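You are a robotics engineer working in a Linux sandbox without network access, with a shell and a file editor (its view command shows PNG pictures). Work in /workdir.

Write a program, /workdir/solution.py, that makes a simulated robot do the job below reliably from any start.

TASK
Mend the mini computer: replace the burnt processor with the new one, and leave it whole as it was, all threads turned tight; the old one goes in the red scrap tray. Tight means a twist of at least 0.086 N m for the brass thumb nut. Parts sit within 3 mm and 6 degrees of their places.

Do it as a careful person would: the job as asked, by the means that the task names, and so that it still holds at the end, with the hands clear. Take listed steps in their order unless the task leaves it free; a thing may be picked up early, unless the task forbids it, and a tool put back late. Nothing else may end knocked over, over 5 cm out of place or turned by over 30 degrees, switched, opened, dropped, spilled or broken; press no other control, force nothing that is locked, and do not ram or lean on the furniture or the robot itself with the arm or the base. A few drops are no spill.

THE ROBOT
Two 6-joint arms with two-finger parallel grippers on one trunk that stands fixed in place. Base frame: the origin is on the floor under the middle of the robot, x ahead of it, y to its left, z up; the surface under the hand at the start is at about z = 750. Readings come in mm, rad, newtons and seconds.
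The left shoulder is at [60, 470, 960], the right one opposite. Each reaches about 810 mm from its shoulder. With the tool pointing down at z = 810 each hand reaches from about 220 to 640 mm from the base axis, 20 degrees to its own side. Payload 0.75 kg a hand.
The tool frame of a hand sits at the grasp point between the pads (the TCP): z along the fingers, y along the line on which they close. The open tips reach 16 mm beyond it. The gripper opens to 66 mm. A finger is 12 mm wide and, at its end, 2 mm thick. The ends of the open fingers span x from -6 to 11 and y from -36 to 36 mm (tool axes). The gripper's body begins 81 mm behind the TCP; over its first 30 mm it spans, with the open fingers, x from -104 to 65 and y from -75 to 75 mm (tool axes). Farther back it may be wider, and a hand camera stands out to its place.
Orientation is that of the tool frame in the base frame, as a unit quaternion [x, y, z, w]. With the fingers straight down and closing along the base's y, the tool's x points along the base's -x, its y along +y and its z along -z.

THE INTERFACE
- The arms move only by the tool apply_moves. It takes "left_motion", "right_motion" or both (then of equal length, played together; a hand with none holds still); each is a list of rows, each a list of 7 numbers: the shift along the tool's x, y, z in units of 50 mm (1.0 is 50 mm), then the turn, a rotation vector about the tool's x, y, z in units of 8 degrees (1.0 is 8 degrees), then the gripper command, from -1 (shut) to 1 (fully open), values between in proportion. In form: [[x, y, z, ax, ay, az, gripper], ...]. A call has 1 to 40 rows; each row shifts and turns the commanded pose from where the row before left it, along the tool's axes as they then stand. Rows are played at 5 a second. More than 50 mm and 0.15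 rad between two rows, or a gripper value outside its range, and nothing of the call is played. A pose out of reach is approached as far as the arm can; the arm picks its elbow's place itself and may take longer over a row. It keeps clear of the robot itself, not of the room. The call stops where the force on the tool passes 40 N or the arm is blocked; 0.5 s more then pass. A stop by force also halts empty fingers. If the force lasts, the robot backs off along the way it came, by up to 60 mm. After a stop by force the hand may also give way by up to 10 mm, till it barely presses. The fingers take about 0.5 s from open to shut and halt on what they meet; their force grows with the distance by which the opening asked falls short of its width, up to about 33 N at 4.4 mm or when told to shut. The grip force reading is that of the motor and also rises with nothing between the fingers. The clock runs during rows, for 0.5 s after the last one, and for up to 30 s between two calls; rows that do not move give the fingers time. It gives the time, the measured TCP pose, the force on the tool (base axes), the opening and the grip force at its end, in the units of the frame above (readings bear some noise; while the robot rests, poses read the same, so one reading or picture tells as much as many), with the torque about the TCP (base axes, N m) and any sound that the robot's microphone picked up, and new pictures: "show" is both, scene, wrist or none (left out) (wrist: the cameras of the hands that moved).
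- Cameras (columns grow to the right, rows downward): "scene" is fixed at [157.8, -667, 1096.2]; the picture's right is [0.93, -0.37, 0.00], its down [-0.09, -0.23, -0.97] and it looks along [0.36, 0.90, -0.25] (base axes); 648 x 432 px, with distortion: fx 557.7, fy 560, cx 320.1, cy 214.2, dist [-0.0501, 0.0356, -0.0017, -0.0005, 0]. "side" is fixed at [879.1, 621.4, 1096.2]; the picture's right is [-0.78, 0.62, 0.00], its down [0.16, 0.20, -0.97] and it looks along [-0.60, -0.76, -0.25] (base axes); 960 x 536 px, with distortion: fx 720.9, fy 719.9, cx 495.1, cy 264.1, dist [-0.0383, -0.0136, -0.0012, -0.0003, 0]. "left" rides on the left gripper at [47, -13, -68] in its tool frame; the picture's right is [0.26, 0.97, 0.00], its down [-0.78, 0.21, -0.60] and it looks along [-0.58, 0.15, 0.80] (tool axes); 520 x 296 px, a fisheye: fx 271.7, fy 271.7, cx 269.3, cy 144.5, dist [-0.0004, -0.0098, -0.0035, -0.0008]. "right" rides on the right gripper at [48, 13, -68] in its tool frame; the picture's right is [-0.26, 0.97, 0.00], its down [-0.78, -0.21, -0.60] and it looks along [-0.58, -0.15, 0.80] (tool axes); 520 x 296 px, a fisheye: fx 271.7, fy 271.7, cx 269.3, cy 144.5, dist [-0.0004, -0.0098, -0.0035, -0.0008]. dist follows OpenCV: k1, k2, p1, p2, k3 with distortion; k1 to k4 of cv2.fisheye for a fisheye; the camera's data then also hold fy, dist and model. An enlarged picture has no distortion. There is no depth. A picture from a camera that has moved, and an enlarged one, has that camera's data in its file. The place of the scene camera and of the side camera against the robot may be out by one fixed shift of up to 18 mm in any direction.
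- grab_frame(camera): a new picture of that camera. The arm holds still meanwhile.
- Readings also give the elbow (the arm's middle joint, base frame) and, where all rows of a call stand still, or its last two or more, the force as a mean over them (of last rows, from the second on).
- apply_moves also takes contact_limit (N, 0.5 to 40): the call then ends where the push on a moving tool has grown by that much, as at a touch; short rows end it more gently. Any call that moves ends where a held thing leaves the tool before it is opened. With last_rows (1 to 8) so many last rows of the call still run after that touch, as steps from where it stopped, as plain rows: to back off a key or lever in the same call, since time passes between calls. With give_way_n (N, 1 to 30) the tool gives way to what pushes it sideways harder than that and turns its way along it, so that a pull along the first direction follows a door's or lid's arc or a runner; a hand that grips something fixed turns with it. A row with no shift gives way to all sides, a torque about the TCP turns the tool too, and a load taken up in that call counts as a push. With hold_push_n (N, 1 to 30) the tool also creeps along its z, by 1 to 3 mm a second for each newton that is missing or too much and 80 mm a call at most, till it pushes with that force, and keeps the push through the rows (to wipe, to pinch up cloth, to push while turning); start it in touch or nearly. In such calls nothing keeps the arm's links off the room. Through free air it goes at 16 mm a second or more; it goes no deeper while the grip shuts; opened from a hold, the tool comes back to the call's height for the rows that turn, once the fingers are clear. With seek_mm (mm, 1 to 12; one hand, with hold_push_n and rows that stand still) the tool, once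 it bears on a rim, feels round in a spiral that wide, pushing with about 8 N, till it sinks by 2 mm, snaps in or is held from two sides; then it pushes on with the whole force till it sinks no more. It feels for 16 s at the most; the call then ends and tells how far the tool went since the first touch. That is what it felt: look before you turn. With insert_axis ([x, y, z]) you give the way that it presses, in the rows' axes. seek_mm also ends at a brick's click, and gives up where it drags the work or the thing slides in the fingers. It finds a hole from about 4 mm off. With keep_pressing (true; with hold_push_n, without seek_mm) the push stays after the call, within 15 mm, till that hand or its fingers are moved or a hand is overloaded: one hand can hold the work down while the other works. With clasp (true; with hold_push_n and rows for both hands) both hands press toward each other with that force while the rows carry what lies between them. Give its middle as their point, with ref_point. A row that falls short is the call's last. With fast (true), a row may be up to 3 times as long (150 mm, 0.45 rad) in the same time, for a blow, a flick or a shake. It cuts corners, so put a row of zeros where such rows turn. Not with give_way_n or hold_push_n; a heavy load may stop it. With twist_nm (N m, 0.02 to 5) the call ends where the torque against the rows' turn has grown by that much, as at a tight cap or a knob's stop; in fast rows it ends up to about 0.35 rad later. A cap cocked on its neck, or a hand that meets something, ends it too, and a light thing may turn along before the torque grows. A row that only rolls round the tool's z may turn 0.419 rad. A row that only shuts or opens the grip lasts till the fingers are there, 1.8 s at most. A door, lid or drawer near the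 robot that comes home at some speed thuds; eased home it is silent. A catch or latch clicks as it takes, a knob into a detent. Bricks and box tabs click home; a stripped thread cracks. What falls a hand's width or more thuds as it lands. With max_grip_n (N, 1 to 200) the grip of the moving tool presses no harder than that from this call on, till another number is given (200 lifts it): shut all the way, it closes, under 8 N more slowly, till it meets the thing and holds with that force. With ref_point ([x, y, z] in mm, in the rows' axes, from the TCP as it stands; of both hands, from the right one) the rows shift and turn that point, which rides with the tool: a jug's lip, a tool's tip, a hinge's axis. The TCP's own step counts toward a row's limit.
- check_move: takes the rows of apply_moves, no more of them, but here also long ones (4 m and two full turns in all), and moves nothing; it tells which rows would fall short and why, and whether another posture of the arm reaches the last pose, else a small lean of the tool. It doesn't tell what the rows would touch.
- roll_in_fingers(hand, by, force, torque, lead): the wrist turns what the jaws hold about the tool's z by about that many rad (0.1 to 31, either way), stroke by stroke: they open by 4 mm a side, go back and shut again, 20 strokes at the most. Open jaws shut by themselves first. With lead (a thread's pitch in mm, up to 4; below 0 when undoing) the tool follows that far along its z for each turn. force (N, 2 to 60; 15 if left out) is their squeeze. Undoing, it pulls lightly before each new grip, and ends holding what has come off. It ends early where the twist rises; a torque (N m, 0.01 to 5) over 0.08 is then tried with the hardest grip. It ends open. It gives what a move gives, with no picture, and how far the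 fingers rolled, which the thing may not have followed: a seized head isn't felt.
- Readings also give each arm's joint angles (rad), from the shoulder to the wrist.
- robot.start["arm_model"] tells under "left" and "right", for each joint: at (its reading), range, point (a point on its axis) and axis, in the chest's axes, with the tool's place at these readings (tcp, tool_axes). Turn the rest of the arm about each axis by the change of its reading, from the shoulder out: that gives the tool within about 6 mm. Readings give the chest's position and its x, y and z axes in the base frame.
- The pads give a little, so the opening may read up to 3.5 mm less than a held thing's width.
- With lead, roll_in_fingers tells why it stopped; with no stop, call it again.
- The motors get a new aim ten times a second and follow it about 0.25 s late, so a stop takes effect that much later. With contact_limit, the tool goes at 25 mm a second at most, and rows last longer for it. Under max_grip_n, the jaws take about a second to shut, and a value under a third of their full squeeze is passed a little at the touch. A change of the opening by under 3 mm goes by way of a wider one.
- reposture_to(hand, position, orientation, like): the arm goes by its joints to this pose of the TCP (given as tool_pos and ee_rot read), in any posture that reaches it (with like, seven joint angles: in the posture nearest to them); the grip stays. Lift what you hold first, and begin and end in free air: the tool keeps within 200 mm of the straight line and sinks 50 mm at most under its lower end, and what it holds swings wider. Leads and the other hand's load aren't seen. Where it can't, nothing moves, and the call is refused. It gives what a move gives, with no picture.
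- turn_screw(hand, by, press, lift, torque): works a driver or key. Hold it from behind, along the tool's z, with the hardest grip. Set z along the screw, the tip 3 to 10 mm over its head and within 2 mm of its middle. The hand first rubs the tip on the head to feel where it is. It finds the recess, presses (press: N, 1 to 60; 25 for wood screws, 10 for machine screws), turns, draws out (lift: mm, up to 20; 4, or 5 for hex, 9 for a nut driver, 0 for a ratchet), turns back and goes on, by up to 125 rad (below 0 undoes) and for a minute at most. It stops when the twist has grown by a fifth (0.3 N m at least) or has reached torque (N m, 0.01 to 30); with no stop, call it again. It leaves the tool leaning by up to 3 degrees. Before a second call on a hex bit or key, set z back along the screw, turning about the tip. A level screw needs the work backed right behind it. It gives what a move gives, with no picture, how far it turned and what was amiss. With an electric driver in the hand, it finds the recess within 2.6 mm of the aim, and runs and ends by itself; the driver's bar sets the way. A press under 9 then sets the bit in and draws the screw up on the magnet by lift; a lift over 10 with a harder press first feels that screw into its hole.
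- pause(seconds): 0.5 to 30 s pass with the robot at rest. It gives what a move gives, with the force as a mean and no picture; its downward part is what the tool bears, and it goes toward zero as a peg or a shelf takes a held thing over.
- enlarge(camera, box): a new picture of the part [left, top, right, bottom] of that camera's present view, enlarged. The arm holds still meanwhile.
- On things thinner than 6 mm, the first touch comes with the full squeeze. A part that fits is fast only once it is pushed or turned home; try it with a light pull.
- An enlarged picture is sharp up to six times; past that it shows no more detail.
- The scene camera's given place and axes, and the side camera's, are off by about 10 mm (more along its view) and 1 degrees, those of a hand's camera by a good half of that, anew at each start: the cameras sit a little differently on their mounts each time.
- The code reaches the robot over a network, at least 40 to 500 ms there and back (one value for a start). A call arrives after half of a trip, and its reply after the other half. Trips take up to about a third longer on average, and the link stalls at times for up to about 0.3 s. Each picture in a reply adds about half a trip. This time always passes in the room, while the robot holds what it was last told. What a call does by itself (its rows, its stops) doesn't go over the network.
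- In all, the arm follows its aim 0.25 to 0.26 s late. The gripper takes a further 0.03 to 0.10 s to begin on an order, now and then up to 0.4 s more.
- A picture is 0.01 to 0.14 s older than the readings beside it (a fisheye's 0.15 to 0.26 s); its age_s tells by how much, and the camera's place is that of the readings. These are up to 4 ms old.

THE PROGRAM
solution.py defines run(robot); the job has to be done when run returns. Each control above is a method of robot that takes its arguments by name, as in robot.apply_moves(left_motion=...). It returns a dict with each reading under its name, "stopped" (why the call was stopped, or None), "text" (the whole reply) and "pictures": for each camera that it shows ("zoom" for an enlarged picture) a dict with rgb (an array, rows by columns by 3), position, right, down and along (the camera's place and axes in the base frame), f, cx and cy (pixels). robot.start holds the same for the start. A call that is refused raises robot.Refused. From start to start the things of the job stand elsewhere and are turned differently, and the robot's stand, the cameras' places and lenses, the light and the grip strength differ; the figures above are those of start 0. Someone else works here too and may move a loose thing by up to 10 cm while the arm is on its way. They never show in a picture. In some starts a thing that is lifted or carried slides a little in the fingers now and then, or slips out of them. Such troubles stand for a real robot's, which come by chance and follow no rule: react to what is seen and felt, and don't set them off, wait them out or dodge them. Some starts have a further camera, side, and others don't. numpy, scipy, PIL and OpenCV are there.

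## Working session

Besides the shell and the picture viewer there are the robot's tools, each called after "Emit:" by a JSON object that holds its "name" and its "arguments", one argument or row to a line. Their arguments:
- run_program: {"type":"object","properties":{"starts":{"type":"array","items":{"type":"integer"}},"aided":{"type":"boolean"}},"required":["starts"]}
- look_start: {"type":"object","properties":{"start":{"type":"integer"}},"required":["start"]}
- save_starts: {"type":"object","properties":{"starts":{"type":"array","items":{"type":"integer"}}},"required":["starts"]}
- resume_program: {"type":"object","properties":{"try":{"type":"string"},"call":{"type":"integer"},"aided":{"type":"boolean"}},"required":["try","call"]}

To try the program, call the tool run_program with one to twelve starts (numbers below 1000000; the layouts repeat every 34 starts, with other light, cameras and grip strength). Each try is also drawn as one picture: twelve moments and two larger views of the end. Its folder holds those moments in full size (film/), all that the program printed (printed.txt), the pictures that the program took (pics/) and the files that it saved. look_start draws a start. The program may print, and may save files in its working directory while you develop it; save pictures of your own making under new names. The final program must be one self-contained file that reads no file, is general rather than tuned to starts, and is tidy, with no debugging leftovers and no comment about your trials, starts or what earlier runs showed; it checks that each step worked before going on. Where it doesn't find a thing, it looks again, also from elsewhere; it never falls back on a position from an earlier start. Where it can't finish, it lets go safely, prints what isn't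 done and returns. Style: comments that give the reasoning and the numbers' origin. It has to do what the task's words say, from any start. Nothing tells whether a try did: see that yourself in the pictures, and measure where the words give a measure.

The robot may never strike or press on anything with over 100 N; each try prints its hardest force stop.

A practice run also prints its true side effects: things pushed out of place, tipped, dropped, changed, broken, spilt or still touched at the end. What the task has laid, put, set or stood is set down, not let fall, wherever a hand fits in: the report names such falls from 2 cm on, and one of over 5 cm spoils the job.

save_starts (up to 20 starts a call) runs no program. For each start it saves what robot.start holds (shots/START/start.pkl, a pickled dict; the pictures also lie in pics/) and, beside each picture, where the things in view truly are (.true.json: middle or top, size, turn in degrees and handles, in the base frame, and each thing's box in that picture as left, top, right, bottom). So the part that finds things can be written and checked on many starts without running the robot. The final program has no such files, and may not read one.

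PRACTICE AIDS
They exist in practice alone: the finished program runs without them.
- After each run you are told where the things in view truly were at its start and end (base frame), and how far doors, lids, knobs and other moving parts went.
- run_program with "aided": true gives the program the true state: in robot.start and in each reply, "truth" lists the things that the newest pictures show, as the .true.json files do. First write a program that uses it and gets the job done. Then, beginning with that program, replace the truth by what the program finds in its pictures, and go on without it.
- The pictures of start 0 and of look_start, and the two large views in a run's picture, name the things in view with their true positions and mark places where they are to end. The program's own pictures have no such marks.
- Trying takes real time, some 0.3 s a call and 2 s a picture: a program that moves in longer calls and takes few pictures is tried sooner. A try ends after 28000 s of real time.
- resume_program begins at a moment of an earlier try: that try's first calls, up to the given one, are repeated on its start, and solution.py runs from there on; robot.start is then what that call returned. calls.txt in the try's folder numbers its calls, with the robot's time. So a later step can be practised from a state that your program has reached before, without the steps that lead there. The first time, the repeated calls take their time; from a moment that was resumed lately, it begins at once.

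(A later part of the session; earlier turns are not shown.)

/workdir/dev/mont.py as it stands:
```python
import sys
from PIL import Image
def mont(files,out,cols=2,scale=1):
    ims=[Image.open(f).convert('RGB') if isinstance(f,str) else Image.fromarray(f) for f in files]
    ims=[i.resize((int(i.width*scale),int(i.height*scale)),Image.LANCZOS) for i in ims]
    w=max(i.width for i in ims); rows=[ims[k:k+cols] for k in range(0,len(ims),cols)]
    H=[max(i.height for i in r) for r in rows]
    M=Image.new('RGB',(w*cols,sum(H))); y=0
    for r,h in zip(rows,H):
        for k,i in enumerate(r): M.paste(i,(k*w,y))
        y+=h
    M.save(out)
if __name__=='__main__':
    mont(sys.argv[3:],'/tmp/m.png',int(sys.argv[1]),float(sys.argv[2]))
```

```bash
cd /workdir; sed -n '270,420p' runs/034_start221/log.txt | cut -c1-165
```

```text
  185 move [399.5 113.6 834.3]@109 err [-0.3 -0.2 -1.2] [ 0.1  0.2 -0.1] F [0.7, -0.2, -6.5] gap 16.7
  186 fit computer 0.91/155  [-0.5  0.5  0.3] [ 0.6 -0.4  0.1] at [389.2  68.4 750.2]@-103 0.2s
  186 fit nut0 0.00/0 BAD [0. 0. 0.] [0. 0. 0.] hand [ -0.6   0.  -21. ] [ -0.3   0.  180. ] SEAT [1.  0.7 9.2] tilt 0.6 yaw 0.0 0.0s
  186 fit nut0 0.00/0 BAD [0. 0. 0.] [0. 0. 0.] hand [ -0.6   0.  -21. ] [ -0.3   0.  180. ] SEAT [1.  0.7 9.2] tilt 0.6 yaw 0.0 0.0s
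  186 fit nut0 0.00/0 BAD [0. 0. 0.] [0. 0. 0.] hand [ -4.  -0. -20.] [ -38.7    0.  -175.8] SEAT [ 3.8  2.5 10.2] tilt 24.6 yaw 0.0 0.0s
  186 fit nut0 0.00/0 BAD [0. 0. 0.] [0. 0. 0.] hand [  2.8  -0.  -20.5] [-39.3   0.  175.7] SEAT [-2.  -1.1  9.7] tilt 25.5 yaw 0.0 0.0s
  186 fit nut0 0.00/0 BAD [0. 0. 0.] [0. 0. 0.] hand [ -6.6   0.  -17.7] [ -75.8    0.  -163.3] SEAT [ 6.   3.8 12.5] tilt 49.6 yaw 0.0 0.0s
  186 fit nut0 0.00/0 BAD [0. 0. 0.] [0. 0. 0.] hand [  5.8   0.  -18.6] [-76.3   0.  163. ] SEAT [-4.5 -2.6 11.6] tilt 50.5 yaw 0.0 0.0s
  187 move [399.5 113.6 828.3]@109 err [-0.  -0.5 -0.6] [ 0.1  0.3 -0.1] F [2.1, -2.2, 7.0] gap 16.7
  188 grip 28 -> 27.9 0.1 moved [-0.2  0.2 -1. ]
  189 roll 2.70 {} -> 2.702 [0.22, 0.19, -0.01] gap 27.9
  190 fit computer 0.81/218  [ 0.1 -0.5 -0.6] [ 0.4 -0.   0. ] at [388.6  68.4 749.6]@-103 0.1s
  190 fit nut0 0.78/142  [0.1 0.9 0.5] [-0.   0.1  0. ]  SEAT [0.1 0.9 4.7] tilt 0.1 yaw 0.0 0.1s
  191 move [399.4 113.1 827.8]@159 err [-0.2  1.7 -0.7] [-0.1  0.2  0.1] F [1.6, -1.8, -7.0]
  192 move [399.4 113.1 827.8]@159 err [1.2 0.1 0.9] [-0.2  0.1 -0. ] F [-7.8, 8.0, 2.1]
  193 move [399.4 113.1 827.8]@159 err [ 0.4 -0.4 -1. ] [-0.1  0.1 -0. ] F [3.0, -1.1, 4.0]
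  194 grip 0 -> 16.2 32.9 moved [-0.1  0.1 -0.3]
  ## 195 apply_moves {} ['stopped in row 7 (left hand): the held thing left the tool; the commanded pose is now the measured one']
  195 roll -2.70 {} -> 0.695 [0.21, 0.1, -0.04] gap 0.3
  TROUBLE the thumb nut has rolled out of the fingers
 PRINT Setback: the thumb nut has rolled out of the fingers.
 > 195 t311 recover nut0
  197 grip 8.3 -> 8.0 0.0 moved [-0.4  1.1  0. ]
  198 move [405.5 125.2 845.5]@-85 err [ 0.4 -0.6 -1.5] [-0.1  0.1  0.1] F [0.3, -0.6, -7.2]
  > 198 t314 refind L computer
   199 move [343.4  73.2 927.8]@-51 err [-3.3 -1.5 -1. ] [ 0.3 -0.  -0.3] F [1.9, -3.0, -7.4]
   200 grip 66.0 -> 66.1 0.1 moved [0.2 0.4 0.6]
   201 fit computer 0.86/1162  [ 1.3  1.3 -1.1] [-0.1  0.1  0. ] at [389.6  66.9 748.5]@-103 0.3s
  > 201 t318 refind L nut0
   202 move [385.  107.8 882.7]@-46 err [ 3.1  2.  -0.6] [0.1 0.1 0.2] F [1.5, -1.0, 4.7]
   203 fit computer 0.90/766  [1.4 0.4 0.5] [ 0.1  0.1 -0.2] at [389.6  65.4 749. ]@-103 0.2s
   203 fit nut0 0.88/142  [ 0.2  0.  -1.5] [ 1.  -0.5 -0. ]  SEAT [0.2 1.  3.2] tilt 1.1 yaw 0.0 0.0s
 > 203 t320 unscrew L nut0
  204 move [401.1 109.4 854.9]@-43 err [0.2 1.5 1.5] [0.1 0.  0.1] F [1.8, -0.9, 4.2]
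  205 fit computer 0.87/361  [-0.6  0.7  0. ] [0.1 0.1 0.3] at [390.5  65.9 749. ]@-103 0.2s
  205 fit nut0 0.91/105  [-0.   0.   0.1] [ 0.7 -1.1 -0. ]  SEAT [0.2 0.9 3.2] tilt 1.3 yaw 0.0 0.0s
  206 move [401.7 110.  837. ]@-43 err [ 0.1  0.4 -1.2] [0.2 0.2 0.1] F [2.2, -2.2, 3.9]
  207 fit computer 0.83/313  [-0.3 -0.6 -0.4] [ 0.   0.2 -0.1] at [389.9  66.3 748.6]@-103 0.2s
  207 fit nut0 0.92/103  [-0.1 -0.1  0.6] [ 0.5 -0.2 -0. ]  SEAT [-0.1  0.7  3.8] tilt 0.6 yaw 0.0 0.1s
  208 move [401.2 110.5 826. ]@-43 err [-0.1  0.4  0.2] [0.1 0.1 0.3] F [1.7, -2.2, 4.3]
  209 roll 2.70 {} -> 2.704 [0.17, 0.04, 0.01] gap 28.0
  210 fit computer 0.82/252  [-0.3 -0.3  1.4] [ 0.4 -0.  -0.2] at [389.7  66.7 750. ]@-103 0.2s
  210 fit nut0 0.82/134  [ 0.4 -0.   0.6] [ 0.1 -0.3  0. ]  SEAT [0.3 0.6 4.4] tilt 0.4 yaw 0.0 0.1s
  211 move [400.2 111.3 827.9]@159 err [-0.7 -1.6  0.8] [-0.1 -0.3 -0.1] F [11.5, -11.8, -4.4]
  212 move [400.2 111.3 827.9]@159 err [-1.8 -1.   0.5] [-0.1  0.2 -0.1] F [-5.6, 4.7, 2.6]
  213 move [400.2 111.3 827.9]@159 err [-0.7 -0.4  0.7] [ 0.1 -0.1  0.2] F [-7.8, 8.0, 1.0]
  214 grip 0 -> 16.4 32.8 moved [0. 0. 0.]
  215 roll -2.70 {} -> -2.697 [-0.26, -0.13, 0.0] gap 16.4
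  216 move [400.7 111.1 834.7]@108 err [ 0.1 -0.6 -0.3] [0.1 0.2 0.1] F [1.0, -1.6, -7.0] gap 16.4
  217 fit computer 0.91/157  [0.4 0.2 0.1] [ 0.6 -0.4 -0.1] at [389.8  66.2 750.2]@-103 0.2s
  217 fit nut0 0.00/0 BAD [0. 0. 0.] [0. 0. 0.] hand [  0.3   0.  -21.4] [  0.2   0.  180. ] SEAT [ 0.5  1.1 10.2] tilt 0.6 yaw 0.0 0.0s
  217 fit nut0 0.00/0 BAD [0. 0. 0.] [0. 0. 0.] hand [  0.3   0.  -21.4] [  0.2   0.  180. ] SEAT [ 0.5  1.1 10.2] tilt 0.6 yaw 0.0 0.0s
  217 fit nut0 0.00/0 BAD [0. 0. 0.] [0. 0. 0.] hand [ -3.3   0.  -20.7] [ 39.2   0.  175.7] SEAT [ 3.6  3.  10.8] tilt 24.4 yaw 0.0 0.0s
  217 fit nut0 0.00/0 BAD [0. 0. 0.] [0. 0. 0.] hand [  3.8   0.  -20.4] [  38.7    0.  -175.8] SEAT [-2.5 -0.7 11.2] tilt 25.6 yaw 0.0 0.0s
  217 fit nut0 0.00/0 BAD [0. 0. 0.] [0. 0. 0.] hand [ -6.2   0.  -18.6] [ 76.3   0.  163. ] SEAT [ 6.1  4.5 12.9] tilt 49.4 yaw 0.0 0.0s
  217 fit nut0 0.00/0 BAD [0. 0. 0.] [0. 0. 0.] hand [  6.6   0.  -18.1] [-75.9  -0.  163.2] SEAT [-4.8 -2.1 13.5] tilt 50.6 yaw 0.0 0.0s
  218 move [400.7 111.1 828.7]@108 err [-0.5 -0.5 -0. ] [-0.1  0.1 -0. ] F [1.3, -1.5, 5.9] gap 16.4
  219 grip 28 -> 27.5 0.0 moved [0.9 0.8 0. ]
  220 roll 2.70 {} -> 2.697 [0.09, 0.1, 0.03] gap 27.5
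  221 fit computer 0.80/233  [-0.2 -0.6 -1.1] [ 0.3 -0.   0. ] at [389.3  66.6 749.1]@-103 0.2s
  221 fit nut0 0.80/138  [0.1 0.8 0.7] [0.  0.1 0. ]  SEAT [0.1 0.8 4.9] tilt 0.1 yaw 0.0 0.1s
  222 move [400.2 111.3 827.5]@159 err [-0.1  0.1 -0.3] [-0.2  0.1 -0. ] F [1.6, -1.5, -6.5]
  223 grip 0 -> 16.0 33.0 moved [-0.3 -0.2  1.5]
  224 roll -2.70 {} -> -2.698 [-0.13, -0.22, -0.03] gap 16.0
  225 move [400.7 111.  836.2]@108 err [-0.2 -1.2  1.7] [0. 0. 0.] F [3.7, -2.2, -7.0] gap 16.0
  226 fit computer 0.91/168  [-0.1  0.8  1.2] [ 0.6 -0.4  0. ] at [390.1  66.6 750.2]@-103 0.2s
  226 fit nut0 0.00/0 BAD [0. 0. 0.] [0. 0. 0.] hand [  0.4   0.  -23.3] [   0.2   -0.  -180. ] SEAT [ 1.6  0.8 11.7] tilt 0.5 yaw 0.0 0.0s
  226 fit nut0 0.00/0 BAD [0. 0. 0.] [0. 0. 0.] hand [  0.4   0.  -23.3] [   0.2   -0.  -180. ] SEAT [ 1.6  0.8 11.7] tilt 0.5 yaw 0.0 0.0s
  226 fit nut0 0.00/0 BAD [0. 0. 0.] [0. 0. 0.] hand [ -4.    0.  -22.5] [ -38.8    0.  -175.8] SEAT [ 5.4  3.1 12.4] tilt 24.5 yaw 0.0 0.0s
  226 fit nut0 0.00/0 BAD [0. 0. 0.] [0. 0. 0.] hand [  4.7   0.  -22.1] [-39.1   0.  175.7] SEAT [-2.  -1.5 12.8] tilt 25.5 yaw 0.0 0.0s
  226 fit nut0 0.00/0 BAD [0. 0. 0.] [0. 0. 0.] hand [ -7.6   0.  -19.9] [ -75.9    0.  -163.2] SEAT [ 8.5  5.  15. ] tilt 49.5 yaw 0.0 0.0s
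  226 fit nut0 0.00/0 BAD [0. 0. 0.] [0. 0. 0.] hand [  8.1   0.  -19.3] [-76.2   0.  163.1] SEAT [-4.9 -3.3 15.7] tilt 50.5 yaw 0.0 0.0s
  227 move [400.7 111.  830.2]@108 err [ 0.  -1.7  5.7] [-0.1 -0.  -0.1] F [2.4, -3.4, 11.4] gap 16.0
  228 grip 28 -> 28.0 0.0 moved [-0.9  1.  -5.2]
  229 roll 2.70 {} -> 2.707 [0.27, 0.13, -0.03] gap 28.0
  230 fit computer 0.83/228  [ 0.7 -1.  -0.4] [ 0.4 -0.1  0. ] at [388.9  66.2 749.9]@-103 0.2s
  230 fit nut0 0.27/142 BAD [ 2.8  1.9 -1.5] [-1.   0.9 -0. ]  SEAT [2.8 1.9 2.7] tilt 1.4 yaw 0.0 0.1s
  230 fit nut0 0.40/90 BAD [-5.5 -6.1  3. ] [ 6.3  0.2 -0. ]  SEAT [-5.5 -6.1  7.2] tilt 6.3 yaw 0.0 0.2s
  TROUBLE a thumb nut isn't seen where it should be
 PRINT Setback: a thumb nut isn't seen where it should be.
 > 230 t359 recover nut0
  232 move [399.1 112.3 847.1]@159 err [0.4 0.8 0. ] [ 0.1 -0.3  0.3] F [0.7, -0.9, -7.7]
  > 232 t363 refind L computer
   233 move [343.8  71.2 928.1]@-51 err [-0.4 -0.5  0.6] [ 0.1  0.  -0.1] F [1.1, -0.1, -6.9]
   234 grip 66.0 -> 66.2 0.1 moved [ 0.6 -0.3  2.9]
   235 fit computer 0.86/1131  [-0.   0.4 -0.5] [-0.1  0.1  0.1] at [389.3  66.1 749.4]@-103 0.3s
  > 235 t369 refind L nut0
   236 move [383.9 107.4 882.9]@-47 err [0.9 2.7 1.5] [0.3 0.2 0.2] F [1.4, -1.6, 4.5]
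   237 fit computer 0.89/791  [ 0.8  0.1 -0.2] [ 0. -0. -0.] at [389.2  65.3 749.2]@-103 0.2s
   237 fit nut0 0.36/142 BAD [-1.5  1.  -1.2] [-0.4 -1.  -0. ]  SEAT [-1.5  1.   3. ] tilt 1.1 yaw 0.0 0.0s
   237 fit nut0 0.41/143 BAD [-1.3  0.4 -2.5] [-9.3 -2.9 -0. ]  SEAT [-1.3  0.4  1.7] tilt 9.7 yaw 0.0 0.1s
   238 move [388.5  98.4 882.7]@-12 err [ 0.5  1.1 -1.1] [ 0.1  0.2 -0.4] F [-10.2, 12.5, -0.5]
   239 fit computer 0.87/635  [-0.9  1.   0.4] [ 0.  -0.2 -0.1] at [390.4  66.  749.6]@-103 0.2s
   239 fit nut0 0.35/142 BAD [ 0.2  0.2 -0.7] [-0.2 -0.2  0. ]  SEAT [0.2 0.2 3.5] tilt 0.2 yaw 0.0 0.0s
   239 fit nut0 0.48/142 BAD [-4.2 12.5  2.9] [ 7.1  4.  -0. ]  SEAT [-4.2 12.5  7.1] tilt 8.2 yaw 0.0 0.1s
   > 239 t374 seek L nut0
    240 move [395.2 178.6 917. ]@-116 err [-1.  -1.2 -0.2] [-0.2 -0.1 -0.2] F [12.8, -9.5, -0.3]
    241 fit computer 0.86/1359  [ 0.1 -1.3 -0.6] [-0.2  0.3  0.1] at [389.2  66.2 749.1]@-103 0.3s
    242 move [368.8  93.4 927.7]@-46 err [ 0.3 -1.8 -0.7] [ 0.1 -0.5 -0.2] F [-10.2, 14.1, -3.8]
    243 fit computer 0.91/1013  [ 0.5 -0.8 -0.5] [-0.   0.1  0. ] at [389.5  65.6 749.1]@-103 0.2s
    244 move [361.9  55.4 917. ]@24 err [-0.8  0.8 -1.3] [ 0.3 -0.1  0.3] F [10.8, -16.7, -1.2]
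    245 fit computer 0.88/939  [-0.6 -1.  -0.2] [-0.1 -0.   0. ] at [389.6  66.8 749.4]@-103 0.2s
    > 245 t387 examine L nut0
     246 move [457.6  94.3 861.5]@78 err [-0.8 -0.6  0.6] [-0.   0.3  0. ] F [-14.4, 14.5, -0.6]
     247 fit computer 0.84/402  [-0.9 -0.7  0.9] [ 0.3 -0.2  0. ] at [390.   67.  750.5]@-103 0.2s
     248 move [425.1 117.1 861.5]@-42 err [-1.2 -0.7  0.7] [-0.1  0.   0.1] F [10.5, -11.1, -3.8]
     249 fit computer 0.88/396  [ 0.4 -0.3  0.1] [0.  0.2 0.1] at [390.1  65.6 749.8]@-103 0.2s
     250 move [461.  133.8 860.2]@-162 err [ 1.4 -0.5 -1.4] [0.  0.2 0.1] F [-10.5, 7.9, -0.1]
     251 fit computer 0.84/1081  [-1.  -0.8 -0.1] [0.1 0.5 0.2] at [389.9  67.1 749.6]@-103 0.5s
    < examine True
 > 251 t406 park L nut0
  > 251 t406 take L nut0
   > 251 t406 any_grip L nut0
   < any_grip ([ 0.  -3.4 20.3]@90,27.50,17.50)
   252 move [461.7 106.9 835. ]@-21 err [0.2 0.3 2.3] [0.1 0.2 0.4] F [-10.4, 9.1, 1.6]
   253 fit computer 0.85/229  [-0.2 -1.  -0.8] [ 0.1  0.1 -0.1] at [389.5  66.4 748.9]@-103 0.2s
   253 fit nut0 0.86/133  [ 0.3 -0.1  0.2] [ 0.2 -0.8 -0. ]  0.0s
   254 move [454.3 110.8 803.7]@-21 err [-2.4  2.9 -2.3] [0.4 0.5 0.4] F [21.6, -17.2, -3.6]
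   255 move [454.3 110.8 803.7]@-21 err [-1.1  1.8 -0.6] [0.1 0.3 0.1] F [-17.3, 14.6, 1.5]
   256 move [454.3 110.8 803.7]@-21 err [-0.9  0.8 -0. ] [0.2 0.2 0. ] F [-9.1, 8.9, 3.0]
   257 fit computer 0.83/182  [0.1 0.1 0.3] [ 0.1  0.1 -0.1] at [389.7  66.2 749.1]@-103 0.1s
   257 fit nut0 0.85/108  [-0.1 -0.5  0.4] [ 0.2  0.1 -0. ]  0.1s
   258 move [450.6 112.5 786.7]@-21 err [ 1.7 -0.   1. ] [-0.1  0.1  0.1] F [2.5, -1.5, 4.3]
   259 grip 0 -> 16.8 33.1 moved [ 0.1 -0.2 -0.1]
   261 fit nut0 0.90/18 BAD [ 0.6 -0.1 -0.6] [ 0.   0.4 -0. ] hand [ -7.1  -0.1 -21.6] [ 0.  26.3 -0. ] 0.1s
   261 fit nut0 0.91/18 BAD [ 0.6 -0.1 -0.7] [0.1 1.6 0. ] hand [ -7.2  -0.1 -21.7] [ 0.1 27.4 -0. ] 0.0s
   261 fit nut0 0.69/28 BAD [-0.2 -0.2 -0.2] [  2.7 -12.7  -0.1] hand [-10.2  -0.2 -16.9] [ 2.5 38.2 -1.3] 0.0s
   261 fit nut0 0.84/16 BAD [-1.6  0.3  3.4] [-0.   3.6  0. ] hand [ -5.    0.3 -19.7] [-0.   4.5  0. ] 0.0s
   261 fit nut0 0.00/0 BAD [0. 0. 0.] [0. 0. 0.] hand [-10.7   0.  -12.3] [-0.  75.9 -0. ] 0.0s
   261 fit nut0 0.00/0 BAD [0.3 0.  0.2] [-0.   0.4 -0. ] hand [  1.4   0.  -23.4] [ -0.  -23.8  -0. ] 0.0s
   TROUBLE a thumb nut isn't seen where it should be
  TROUBLE a thumb nut isn't seen where it should be
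 PRINT Setback: a thumb nut isn't seen where it should be.
 > 261 t426 recover nut0
  263 move [462.1 106.4 853.1]@-21 err [ 0.7 -0.5 -1.9] [ 0.  -0.   0.1] F [5.4, -4.7, -7.2] gap 16.8
  264 fit nut0 0.88/18 BAD [ 1.1 -0.1 -1. ] [ 0.  -0.2 -0. ] hand [ -6.9  -0.1 -22.1] [ 0.  25.6 -0. ] 0.1s
  264 fit nut0 0.91/17 BAD [ 1.4 -0.1 -1. ] [-0.3 -1.7 -0. ] hand [ -6.6  -0.1 -22.3] [-0.3 24.2  0.1] 0.0s
  264 fit nut0 0.74/30 BAD [ 2.  -0.2 -1.2] [  1.4 -12.1  -0. ] hand [ -9.6  -0.2 -19.2] [ 1.3 38.7 -0.6] 0.0s
  264 fit nut0 0.85/16 BAD [-1.7  0.1  2.4] [0.3 7.4 0. ] hand [ -5.1   0.1 -20.7] [ 0.3  8.2 -0. ] 0.0s
  264 fit nut0 0.00/0 BAD [0. 0. 0.] [0. 0. 0.] hand [-10.7   0.  -12.3] [-0.  75.9 -0. ] 0.0s
  264 fit nut0 0.00/0 BAD [1.1 0.4 3.2] [-0.6  2.7  0. ] hand [  0.8   0.4 -20.3] [ -0.6 -21.5  -0.1] 0.0s
  > 264 t429 set_down L nut0 parking
   > 264 t429 parking L nut0
   < parking [488.  188.  749.1]@-123
   265 move [486.3 189.7 797. ]@-33 err [0.5 0.5 1.6] [-0.1  0.1  0.1] F [11.4, -7.7, -7.3] gap 16.8
   266 fit nut0 0.93/17 BAD [ 1.  -0.1 -0.7] [ 0.  -0.6  0. ] hand [ -6.8  -0.1 -21.8] [ 0.  25.2 -0. ] 0.1s
   266 fit nut0 0.93/17 BAD [ 1.2 -0.1 -0.8] [-0.1 -1.1  0. ] hand [ -6.7  -0.1 -22. ] [-0.1 24.7  0. ] 0.0s
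   266 fit nut0 0.83/23 BAD [-5.4 -0.8  1. ] [ 3.4  3.  -0.1] hand [-12.6  -0.8 -12.1] [ 3.2 53.9 -1.7] 0.0s
   266 fit nut0 0.87/16 BAD [-1.8  0.   2.6] [0.4 8.4 0. ] hand [ -5.2   0.  -20.5] [ 0.4  9.3 -0. ] 0.0s
   266 fit nut0 0.00/0 BAD [0. 0. 0.] [0. 0. 0.] hand [-10.7   0.  -12.3] [ 0.  75.9  0. ] 0.0s
   266 fit nut0 0.00/0 BAD [ 0.4 -0.  -0.3] [0.  0.2 0. ] hand [  1.7  -0.  -23.7] [  0. -24.   0.] 0.0s
```

```bash
cd /workdir; grep fingers runs/034_start221/log.txt | head -3; grep -h "^ *fingers" runs/034_start2*/log.txt runs/033_start2*/log.txt | awk 'NR%2==0' | cut -c1-80;  python dev/mont.py 3 1 runs/034_start221/{186,217,261}_v.jpg runs/034_start220/{186,187,188,189,190,191,192,193}_v.jpg 2>&1 | tail -1; python dev/mont.py 3 1 runs/034_start221/{186,217,261,230}_v.jpg
```

```text
  fingers 0.88 [-5.5  1.2  7.5] [ 0.1 -0.1  0.3]
  fingers 0.85 [ 6.  10.4  7.1] [ 0.1 -0.2  0.1]
  TROUBLE the thumb nut has rolled out of the fingers
  fingers 0.87 [-2.5  0.8  0.8] [ 0.3 -0.  -0.6]
  fingers 0.89 [7.4 0.9 3.9] [-0.1  0.2 -0.1]
  fingers 0.81 [-1.8  2.5  3.3] [-0.3 -0.1  0.1]
  fingers 0.85 [ 2.7 -1.5 -3.4] [ 0.1 -0.1  0.3]
  fingers 0.83 [-2.2  5.3  2.2] [ 0.  -0.2 -0.1]
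  fingers 0.85 [ 6.  10.4  7.1] [ 0.1 -0.2  0.1]
  fingers 0.83 [-4.7  1.9  9.1] [-0.3 -0.4  0.3]
  fingers 0.89 [-1.  -5.8  8.6] [ 0.1 -0.3  0.5]
  fingers 0.88 [-0.3 -3.3  5.9] [-0.   0.2  0.2]
  fingers 0.91 [2.5 2.8 2.1] [ 0.1 -0.1  0.2]
  fingers 0.86 [-3.2  3.8  1.6] [-0.7  0.1  0.3]
  fingers 0.83 [9.3 7.5 9.3] [-0.3  0.2 -0.2]
  fingers 0.87 [10.   3.9 -7.9] [-0.5  0.2 -0.3]
  fingers 0.87 [-2.2 -5.9  3.3] [0.5 0.1 0.3]
  fingers 0.86 [-3.9  0.2  2.1] [-0.5 -0.2  0.6]
  fingers 0.81 [-1.3 -0.3  0.5] [-0.1 -0.1 -0.7]
  fingers 0.85 [ -3.1 -10.9  -7.2] [ 0.5 -0.5  0. ]
  fingers 0.87 [ 6.7 -4.5 -6.3] [0.1 0.2 0. ]
  fingers 0.87 [5.7 1.1 4.4] [-0.3  0.3  0. ]
  fingers 0.82 [-1.   2.3  0.7] [ 0.1  0.4 -0.2]
  fingers 0.83 [-7.   1.7  5.9] [ 0.2 -0.  -0.2]
  fingers 0.86 [-0.9  3.9  1.5] [-0.1 -0.1  0.9]
  fingers 0.85 [ 3.4  2.1 -2. ] [-0.7 -0.5  0.3]
  fingers 0.89 [0.2 4.4 0. ] [ 0.  -0.1 -0.1]
FileNotFoundError: [Errno 2] No such file or directory: 'runs/034_start220/186_v.jpg'
```

View /tmp/m.png

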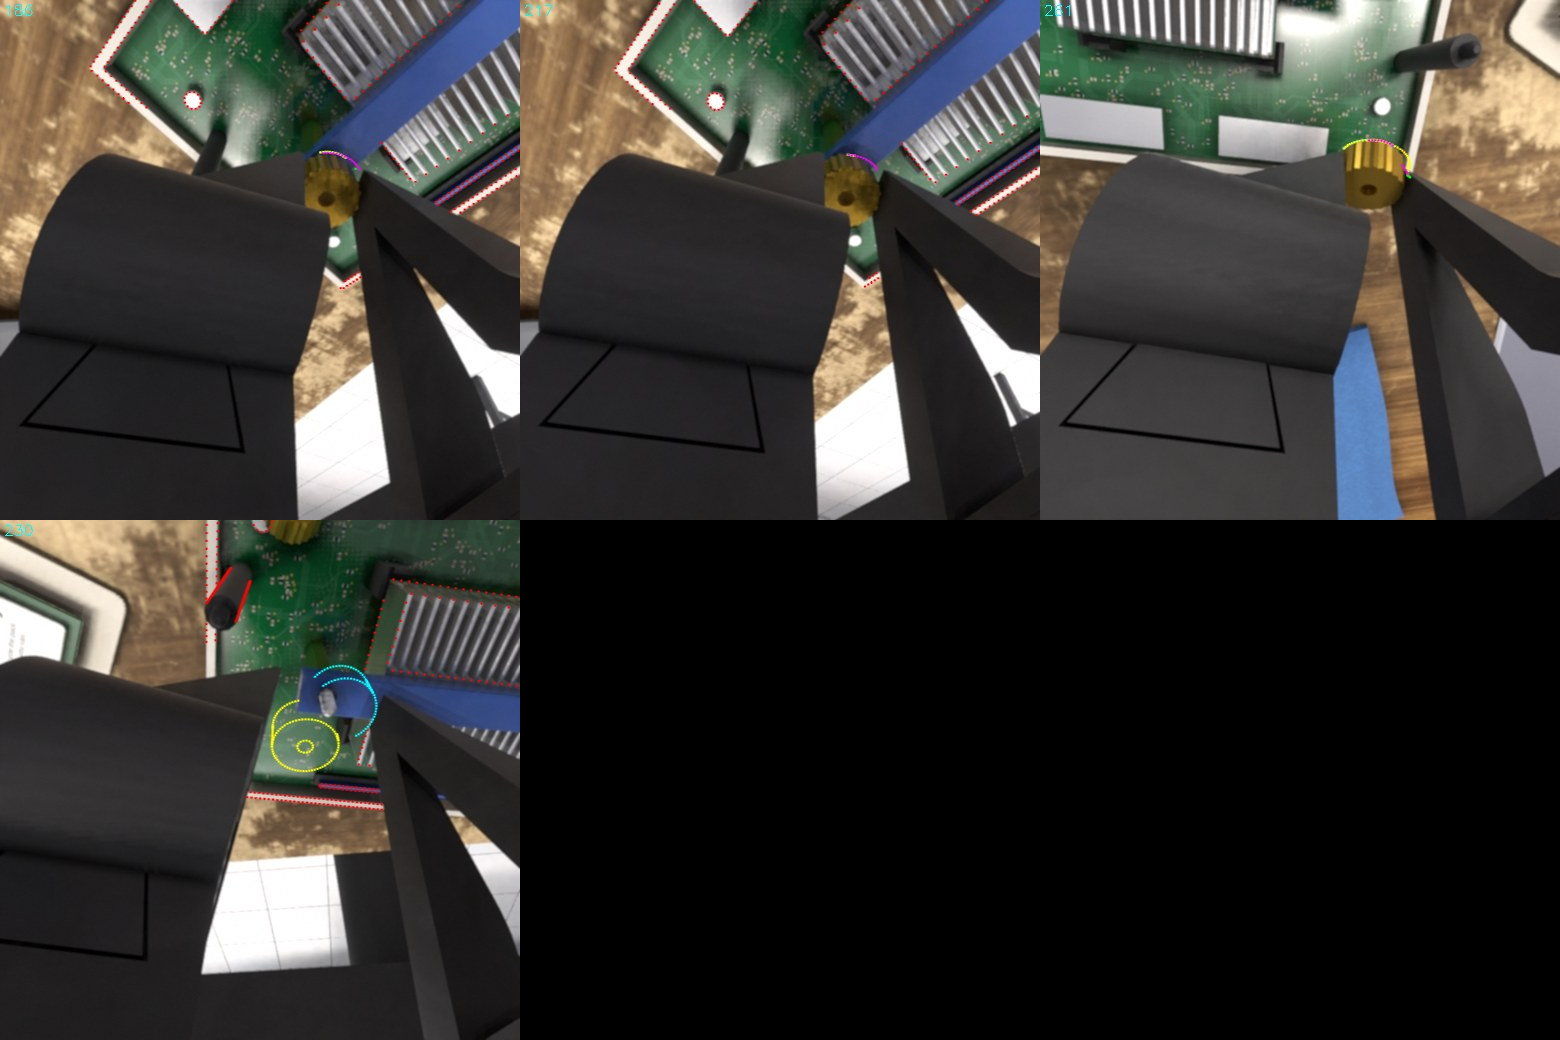

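```bash
cd /workdir; cat src/c_models.py; sed -n '/^class Shape/,$p' src/a_geometry.py
```

```text
# ----------------------------------------------------------------------------
# The shapes of the fingers and of the parts, measured in enlarged pictures (mm)
# ----------------------------------------------------------------------------

TIP = 16.0              # the fingers' ends lie this far beyond the TCP
TIP_X = 2.8             # and their middle this far off the wrist's axis


def fingers(opening):
    """The two fingers, in the tool frame. Each is a hollow wedge that grows wider and thicker toward the hand."""
    shape = Shape(1.0)
    for side in (-1, 1):
        def corner(back, near, outer):
            x = 5 + 0.195 * back if near else -5 - 0.364 * back
            y = 1.8 + 0.444 * back if outer else -0.07 + 0.103 * back
            return np.array([TIP_X + x, side * (opening / 2 + y), TIP - back])

        shape.solid([corner(back, near, outer) for back in (0, 70) for near in (0, 1) for outer in (0, 1)])
        shape.solid([corner(back, 1, outer) + (x, 0, 0) for back, x in ((40, 0), (50, 9), (75, 12), (75, -9))
                     for outer in (0, 1)])
        shape.line(corner(0, 0, 0), corner(0, 1, 0), "finger")
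        shape.line(corner(0, 0, 0), corner(45, 0, 0), "finger")
        shape.line(corner(0, 1, 1), corner(36, 1, 1), "finger")
        apex = np.array([TIP_X - 1.27, corner(17.7, 0, 0)[1] - 0.01 * side, TIP - 17.7])
        for near in (0, 1):
            shape.line(apex, apex + corner(25, near, 0) - corner(0, near, 0), "hollow")
    return shape


# The computer's frame lies on the bench under its middle: x along the case, the blue memory strip toward -y.
CASE = np.array([170.0, 136.0])
RIM, BOARD = 24.0, 16.2
STUD_X, STUD_TOP = 46.0, 65.5
POST, PIN_TOP = (75.0, 22.0), 75.0


def computer():
    """The case and all that is fixed in it."""
    shape = Shape(2.0)
    shape.outline(rectangle(0, 0, *CASE), RIM, "case", 1)
    shape.outline(rectangle(0, 0, *CASE - 6.5), RIM, "case", -1)
    shape.outline(rectangle(0, 0, *CASE), 2.3, "case")
    shape.prism(rectangle(0, 0, *CASE - 1), 3, BOARD - 0.2)
    shape.prism(rectangle(0, -57.9, 68, 1.8), BOARD, 23, top="fittings", sense=1)
    for side in (-1, 1):
        shape.prism(rectangle(side * 83.45, 0, 3.1, CASE[1]), 3, RIM - 0.05)
        shape.prism(rectangle(0, side * 66.45, CASE[0], 3.1), 3, RIM - 0.05)
        shape.prism(rectangle(side * 30, 55, 40.25, 14.25), BOARD, 22, top="fittings", sense=1)
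        for x, y in ((69, 38), (72, -36), (71, -44)):
            shape.rod(side * x, y, 2.92, BOARD, 21.6, top="fittings", sense=1)
        shape.rod(side * STUD_X, 0, 3.4, BOARD, 46)
        shape.rod(side * STUD_X, 0, 1.95, 46, STUD_TOP - 0.7, sides="stud")
    for a, b in CORNERS:
        shape.rod(a * POST[0], b * POST[1], 3.6, BOARD + 2, 68.5, sides="post")
        shape.rod(a * POST[0], b * POST[1], 1.77, 68.5, PIN_TOP - 2)
    shape.paint([patch(0, side * 42, 120, 10, 10) for side in (-1, 1)], BOARD, "green")
    shape.paint(border(*CASE - 3, 12), RIM, "grey")
    shape.spacing = 1.2
    shape.prism(rectangle(0, 0, 43, 43), BOARD, 20.95, foot="socket")
    for quarter in range(4):
        R = turn((0, 0, quarter * np.pi / 2))
        shape.line(R @ (-10, 21.5, 20.95), R @ (10, 21.5, 20.95), "socket")
        for side in (-1, 1):
            shape.line(R @ (side * 11.3, 21.5, 23.2), R @ (side * 18.7, 21.5, 23.2), "socket")
            shape.solid([R @ (side * x, y, z) for x in (11.1, 19) for y, z in ((19.1, 21), (21.5, 21), (19.1, 22), (21.5, 23.2))])
            shape.solid([R @ (side * x, y, z) for x in (22.5, 28) for y, z in ((28.4, 16), (31.4, 16), (28.4, 28), (31.4, 29.7))])
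    return shape


# Each loose part has its frame under its middle, with the axes of the computer when it is in its seat.

def bracket():
    shape = Shape(2.0)
    shape.outline(rectangle(0, 0, 161.8, 56.95), 14, "plate")
    shape.circle(0, 0, 14.3, 26.25, "fan", -1)
    shape.circle(0, 0, 11.6, 8.5, "fan", 1)
    shape.prism(rectangle(0, 0, 54, 54), 0, 10.5)
    for side in (-1, 1):
        shape.prism(rectangle(side * 53.95, 0, 53.9, 56.9), 12, 13.95)
        shape.prism(rectangle(0, side * 27.5, 54, 1.9), 12, 13.95)
    shape.paint([patch(side * 53, 0, 42, 46, 9) for side in (-1, 1)], 14, "grey")
    shape.paint(polygon(0, 0, 18, 12), 12, "dark")
    shape.paint(patch(0, 0, 6, 6, 3), 11.6, "pale")
    shape.spacing = 0.8
    for a, b in CORNERS:
        shape.circle(a * POST[0], b * POST[1], 14, 2.45, "hole")
    return shape


def nut():
    shape = Shape(0.8)
    shape.rod(0, 0, 8.75, 2.8, 11.6, top="top", foot="knurl", sides="knurl")
    shape.rod(0, 0, 4.6, -0.3, 2.8, foot="hub", sides="hub")
    for z in (-0.3, 11.6):
        shape.circle(0, 0, z, 2.05, "hole")
    for radius, z in ((6.5, 7.2), (3.5, 0.8)):      # inside it, so that they show from all sides
        shape.paint(polygon(0, 0, radius, 12), z, "yellow")
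    return shape


def bar():
    shape = Shape(1.5)
    shape.prism(rectangle(0, 0, 107.9, 12), 0.3, 5.5, top="bar", foot="bar")
    shape.paint(patch(0, 0, 100, 5, 5), 5.6, "blue")
    shape.spacing = 0.8
    for side in (-1, 1):
        shape.circle(side * STUD_X, 0, 6, 3.0, "hole")
    return shape


def sink():
    shape = Shape(2.5)
    shape.prism(rectangle(0, 0, 56.1, 56.1), 0, 21.8, foot="block")
    for fin in np.arange(-7, 8) * 3.91:
        for side in (-1, 1):
            shape.line((fin - 0.5, side * 28.05, 21.85), (fin + 0.5, side * 28.05, 21.85), "block")
            for sense in (-1, 1):
                face = fin + 0.73 * sense
                tag, sense = ("block", 0) if abs(face) > 28 else ("fins", sense * side)
                shape.line((face, side * 8, 21.85), (face, side * 27, 21.85), tag, sense)
    for side in (-1, 1):
        shape.line((-27, side * 7, 21.85), (27, side * 7, 21.85), "block")
    for z in (2, 21.9):
        shape.paint(patch(0, 0, 50, 50, 12.5), z, "grey")
    return shape


MARK = patch(-15.2, -15.2, 2.4, 2.4, 1.2)       # points of a processor's yellow triangle, were it in its first corner


def chip(burnt):
    shape = Shape(1.0)
    shape.prism(rectangle(0, 0, 37.25, 37.25), 0, 1.2, top="substrate")
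    shape.outline(rectangle(0, 0, 36.85, 36.85), 0, "underside")        # drawn in, so that it shows only from below
    shape.underside = "green"
    shape.prism(rectangle(0, 0, 29.6, 29.6), 1, 3.95)
    for quarter in range(4):
        R = turn((0, 0, quarter * np.pi / 2))
        shape.line(R @ (-12.5, 15.05, 4), R @ (12.5, 15.05, 4), "lid")
    shape.paint(border(34, 34, 4), 1.3, "green")
    if burnt:       # its lid has turned the colour of wood, round a black blotch
        shape.paint(border(26, 26, 6), 4, "wood")
        shape.paint(patch(0, 0, 6, 6, 3), 4, "dark")
    else:
        shape.paint(patch(0, 0, 24, 24, 8), 4, "grey")
    return shape


def rounded(shape, length, width, z, radius, tag, sense=0):
    """The straight parts of a rectangle with round corners."""
    corners = rectangle(0, 0, length, width)
    for a, b in zip(corners, np.roll(corners, -1, 0)):
        inset = radius * unit(b - a)
        shape.line((*(a + inset), z), (*(b - inset), z), tag, sense)


REST_HEIGHT = 12.0


def rest():
    """The plate that the new processor waits on, raised on a block that it hides."""
    shape = Shape(1.5)
    shape.prism(rectangle(0, 0, 58, 58), 0, 3.4)
    rounded(shape, 59.5, 59.5, 3.5, 7, "rest", 1)
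    shape.paint(border(51, 51, 6), 3.5, "pale")
    return shape


TRAY, TRAY_FLOOR = np.array([100.0, 85.0, 22.0]), 4.0


def tray():
    shape = Shape(2.0)
    rounded(shape, *TRAY - (0.6, 0.6, 1), 10, "rim")
    rounded(shape, *TRAY - (5.6, 5.6, 0.6), 8, "rim", -1)
    rounded(shape, *TRAY[:2], 1.5, 10, "foot")
    shape.prism(rectangle(0, 0, *TRAY[:2] - 5), 0, TRAY_FLOOR)
    for side in (-1, 1):
        shape.prism(rectangle(side * (TRAY[0] / 2 - 1.5), 0, 2, TRAY[1] - 10), 0, TRAY[2] - 1)
        shape.prism(rectangle(0, side * (TRAY[1] / 2 - 1.5), TRAY[0] - 10, 2), 0, TRAY[2] - 1)
    shape.paint(patch(0, 0, *TRAY[:2] - 10, 8), TRAY[2], "red")
    return shape
class Shape:
    """Edges come in strokes. A stroke has a tag, and a sense: 1 if it is lighter on its left (the inside of an
    outline, seen from above), -1 if darker, 0 if that depends on the light. Spots are points of known colour."""

    def __init__(self, spacing=1.5):
        self.spacing = spacing
        self.solids, self.rods, self.spots = [], [], []
        self.points, self.tangents, self.strokes = np.zeros((0, 3)), np.zeros((0, 3)), np.zeros(0, int)
        self.tags, self.senses = [], []
        self.underside = None       # the colour that all spots have from below, if that is another

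    def _stroke(self, points, tangents, tag, sense):
        self.points = np.vstack([self.points, points])
        self.tangents = np.vstack([self.tangents, unit(tangents)])
        self.strokes = np.r_[self.strokes, np.full(len(points), len(self.tags))]
        self.tags.append(tag)
        self.senses.append(sense)

    def line(self, a, b, tag, sense=0):
        a, b = np.array(a, float), np.array(b, float)
        n = max(1, round(np.linalg.norm(b - a) / self.spacing))
        self._stroke(a + np.outer((np.arange(n) + 0.5) / n, b - a), np.tile(b - a, (n, 1)), tag, sense)

    def outline(self, corners, z, tag, sense=0):
        for a, b in zip(corners, np.roll(corners, -1, 0)):
            self.line((*a, z), (*b, z), tag, sense)

    def circle(self, x, y, z, radius, tag, sense=0):
        a = np.linspace(0, 2 * np.pi, max(12, round(2 * np.pi * radius / self.spacing)), endpoint=False)
        c, s = np.cos(a), np.sin(a)
        self._stroke(np.c_[x + radius * c, y + radius * s, z + 0 * a], np.c_[-s, c, 0 * a], tag, sense)

    def paint(self, places, z, tint):
        self.spots.append((tint, np.c_[np.reshape(places, (-1, 2)), np.full(np.size(places) // 2, z)]))

    def solid(self, vertices):
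        vertices = np.asarray(vertices, float)
        planes = np.unique(ConvexHull(vertices).equations.round(4), axis=0)
        middle = vertices.mean(0)
        self.solids.append((planes, middle, np.linalg.norm(vertices - middle, axis=1).max()))

    def prism(self, corners, z0, z1, top=None, foot=None, sense=0):
        """An upright prism; top and foot are the tags of those of its edges that are looked for."""
        self.solid([(*c, z) for c in corners for z in (z0, z1)])
        if top:
            self.outline(corners, z1, top, sense)
        if foot:
            self.outline(corners, z0, foot)

    def rod(self, x, y, radius, z0, z1, top=None, foot=None, sides=None, sense=0):
        """An upright cylinder. Where its sides' outline lies depends on the view."""
        self.prism(polygon(x, y, radius, 12), z0, z1)
        if top:
            self.circle(x, y, z1, radius, top, sense)
        if foot:
            self.circle(x, y, z0, radius, foot)
        if sides:
            self.rods.append((x, y, radius, z0, z1, len(self.tags)))
            self.tags += [sides, sides]
            self.senses += [0, 0]

    def add(self, other, T, tags):
        """Takes in another shape that stands at T, with those of its edges that bear one of the tags."""
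        for planes, middle, radius in other.solids:
            normals = planes[:, :3] @ T[:3, :3].T
            self.solids.append((np.c_[normals, planes[:, 3] - normals @ T[:3, 3]], apply(T, middle), radius))
        for stroke, (tag, sense) in enumerate(zip(other.tags, other.senses)):
            mine = other.strokes == stroke
            if tag in tags and mine.any():
                self._stroke(apply(T, other.points[mine]), other.tangents[mine] @ T[:3, :3].T, tag, sense)
        self.spots += [(tint, apply(T, points)) for tint, points in other.spots]

    def top_spots(self):
        """The spots that show from above."""
        shown = [(tint, points[~self.hides(np.array([0, 0, 2000.0]), points)]) for tint, points in self.spots]
        return [(tint, points) for tint, points in shown if len(points)]

    def edges(self, eye):
        """Points, tangents and stroke numbers of all edges, seen from the point eye."""
        points, tangents, strokes = [self.points], [self.tangents], [self.strokes]
        for x, y, radius, z0, z1, stroke in self.rods:
            n = max(1, round((z1 - z0) / self.spacing))
            dx, dy = eye[0] - x, eye[1] - y
            if np.hypot(dx, dy) < 1.5 * radius:
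                continue
            for k, side in enumerate((-1, 1)):
                a = np.arctan2(dy, dx) + side * np.arccos(radius / np.hypot(dx, dy))
                points.append(np.c_[np.full(n, x + radius * np.cos(a)), np.full(n, y + radius * np.sin(a)),
                                    z0 + (z1 - z0) * (np.arange(n) + 0.5) / n])
                tangents.append(np.tile([0.0, 0, 1], (n, 1)))
                strokes.append(np.full(n, stroke + k))
        return np.vstack(points), np.vstack(tangents), np.concatenate(strokes)

    def distance(self, points, most=6.0):
        """About how far each point is outside the solids (below 0: inside), up to most."""
        distance = np.full(points.shape[:-1], most)
        for planes, middle, radius in self.solids:
            near = np.linalg.norm(points - middle, axis=-1) < radius + most
            distance[near] = np.minimum(distance[near], (points[near] @ planes[:, :3].T + planes[:, 3]).max(-1))
        return distance

    def hides(self, eye, points, swell=-0.05):
        """Which points lie behind one of the solids, each made larger by swell."""
        hidden = np.zeros(len(points), bool)
        way = points - eye
        length = np.linalg.norm(way, axis=1)
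        for planes, middle, radius in self.solids:
            along = way @ (middle - eye) / length
            near = ~hidden & (np.sum((middle - eye) ** 2) - along ** 2 < (radius + abs(swell)) ** 2)
            if not near.any():
                continue
            rate = way[near] @ planes[:, :3].T
            room = swell - planes[:, 3] - planes[:, :3] @ eye
            rate[np.abs(rate) < 1e-9] = 1e-9
            t = room / rate
            enter = np.where(rate < 0, t, 0).max(1)
            hidden[near] = enter < np.where(rate >= 0, t, 1).min(1).clip(max=1)
        return hidden


def rectangle(x, y, length, width):
    return np.array([(x + a * length / 2, y + b * width / 2) for a, b in CORNERS])


def patch(x, y, length, width, pitch):
    """Points spread over a rectangle, its edges included."""
    xs, ys = (np.linspace(c - size / 2, c + size / 2, 1 + int(np.ceil(size / pitch))) for c, size in ((x, length), (y, width)))
    return np.array([(a, b) for a in xs for b in ys])


def border(length, width, pitch):
    """Points along the edge of a rectangle round the origin."""
    points = patch(0, 0, length, width, pitch)
    return points[np.any(np.abs(points) > np.array([length, width]) / 2 - 1e-6, 1)]


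def polygon(x, y, radius, n, start=0.0):
    a = start + np.arange(n) * 2 * np.pi / n
    return np.c_[x + radius * np.cos(a), y + radius * np.sin(a)]


CORNERS = ((-1, -1), (1, -1), (1, 1), (-1, 1))
```

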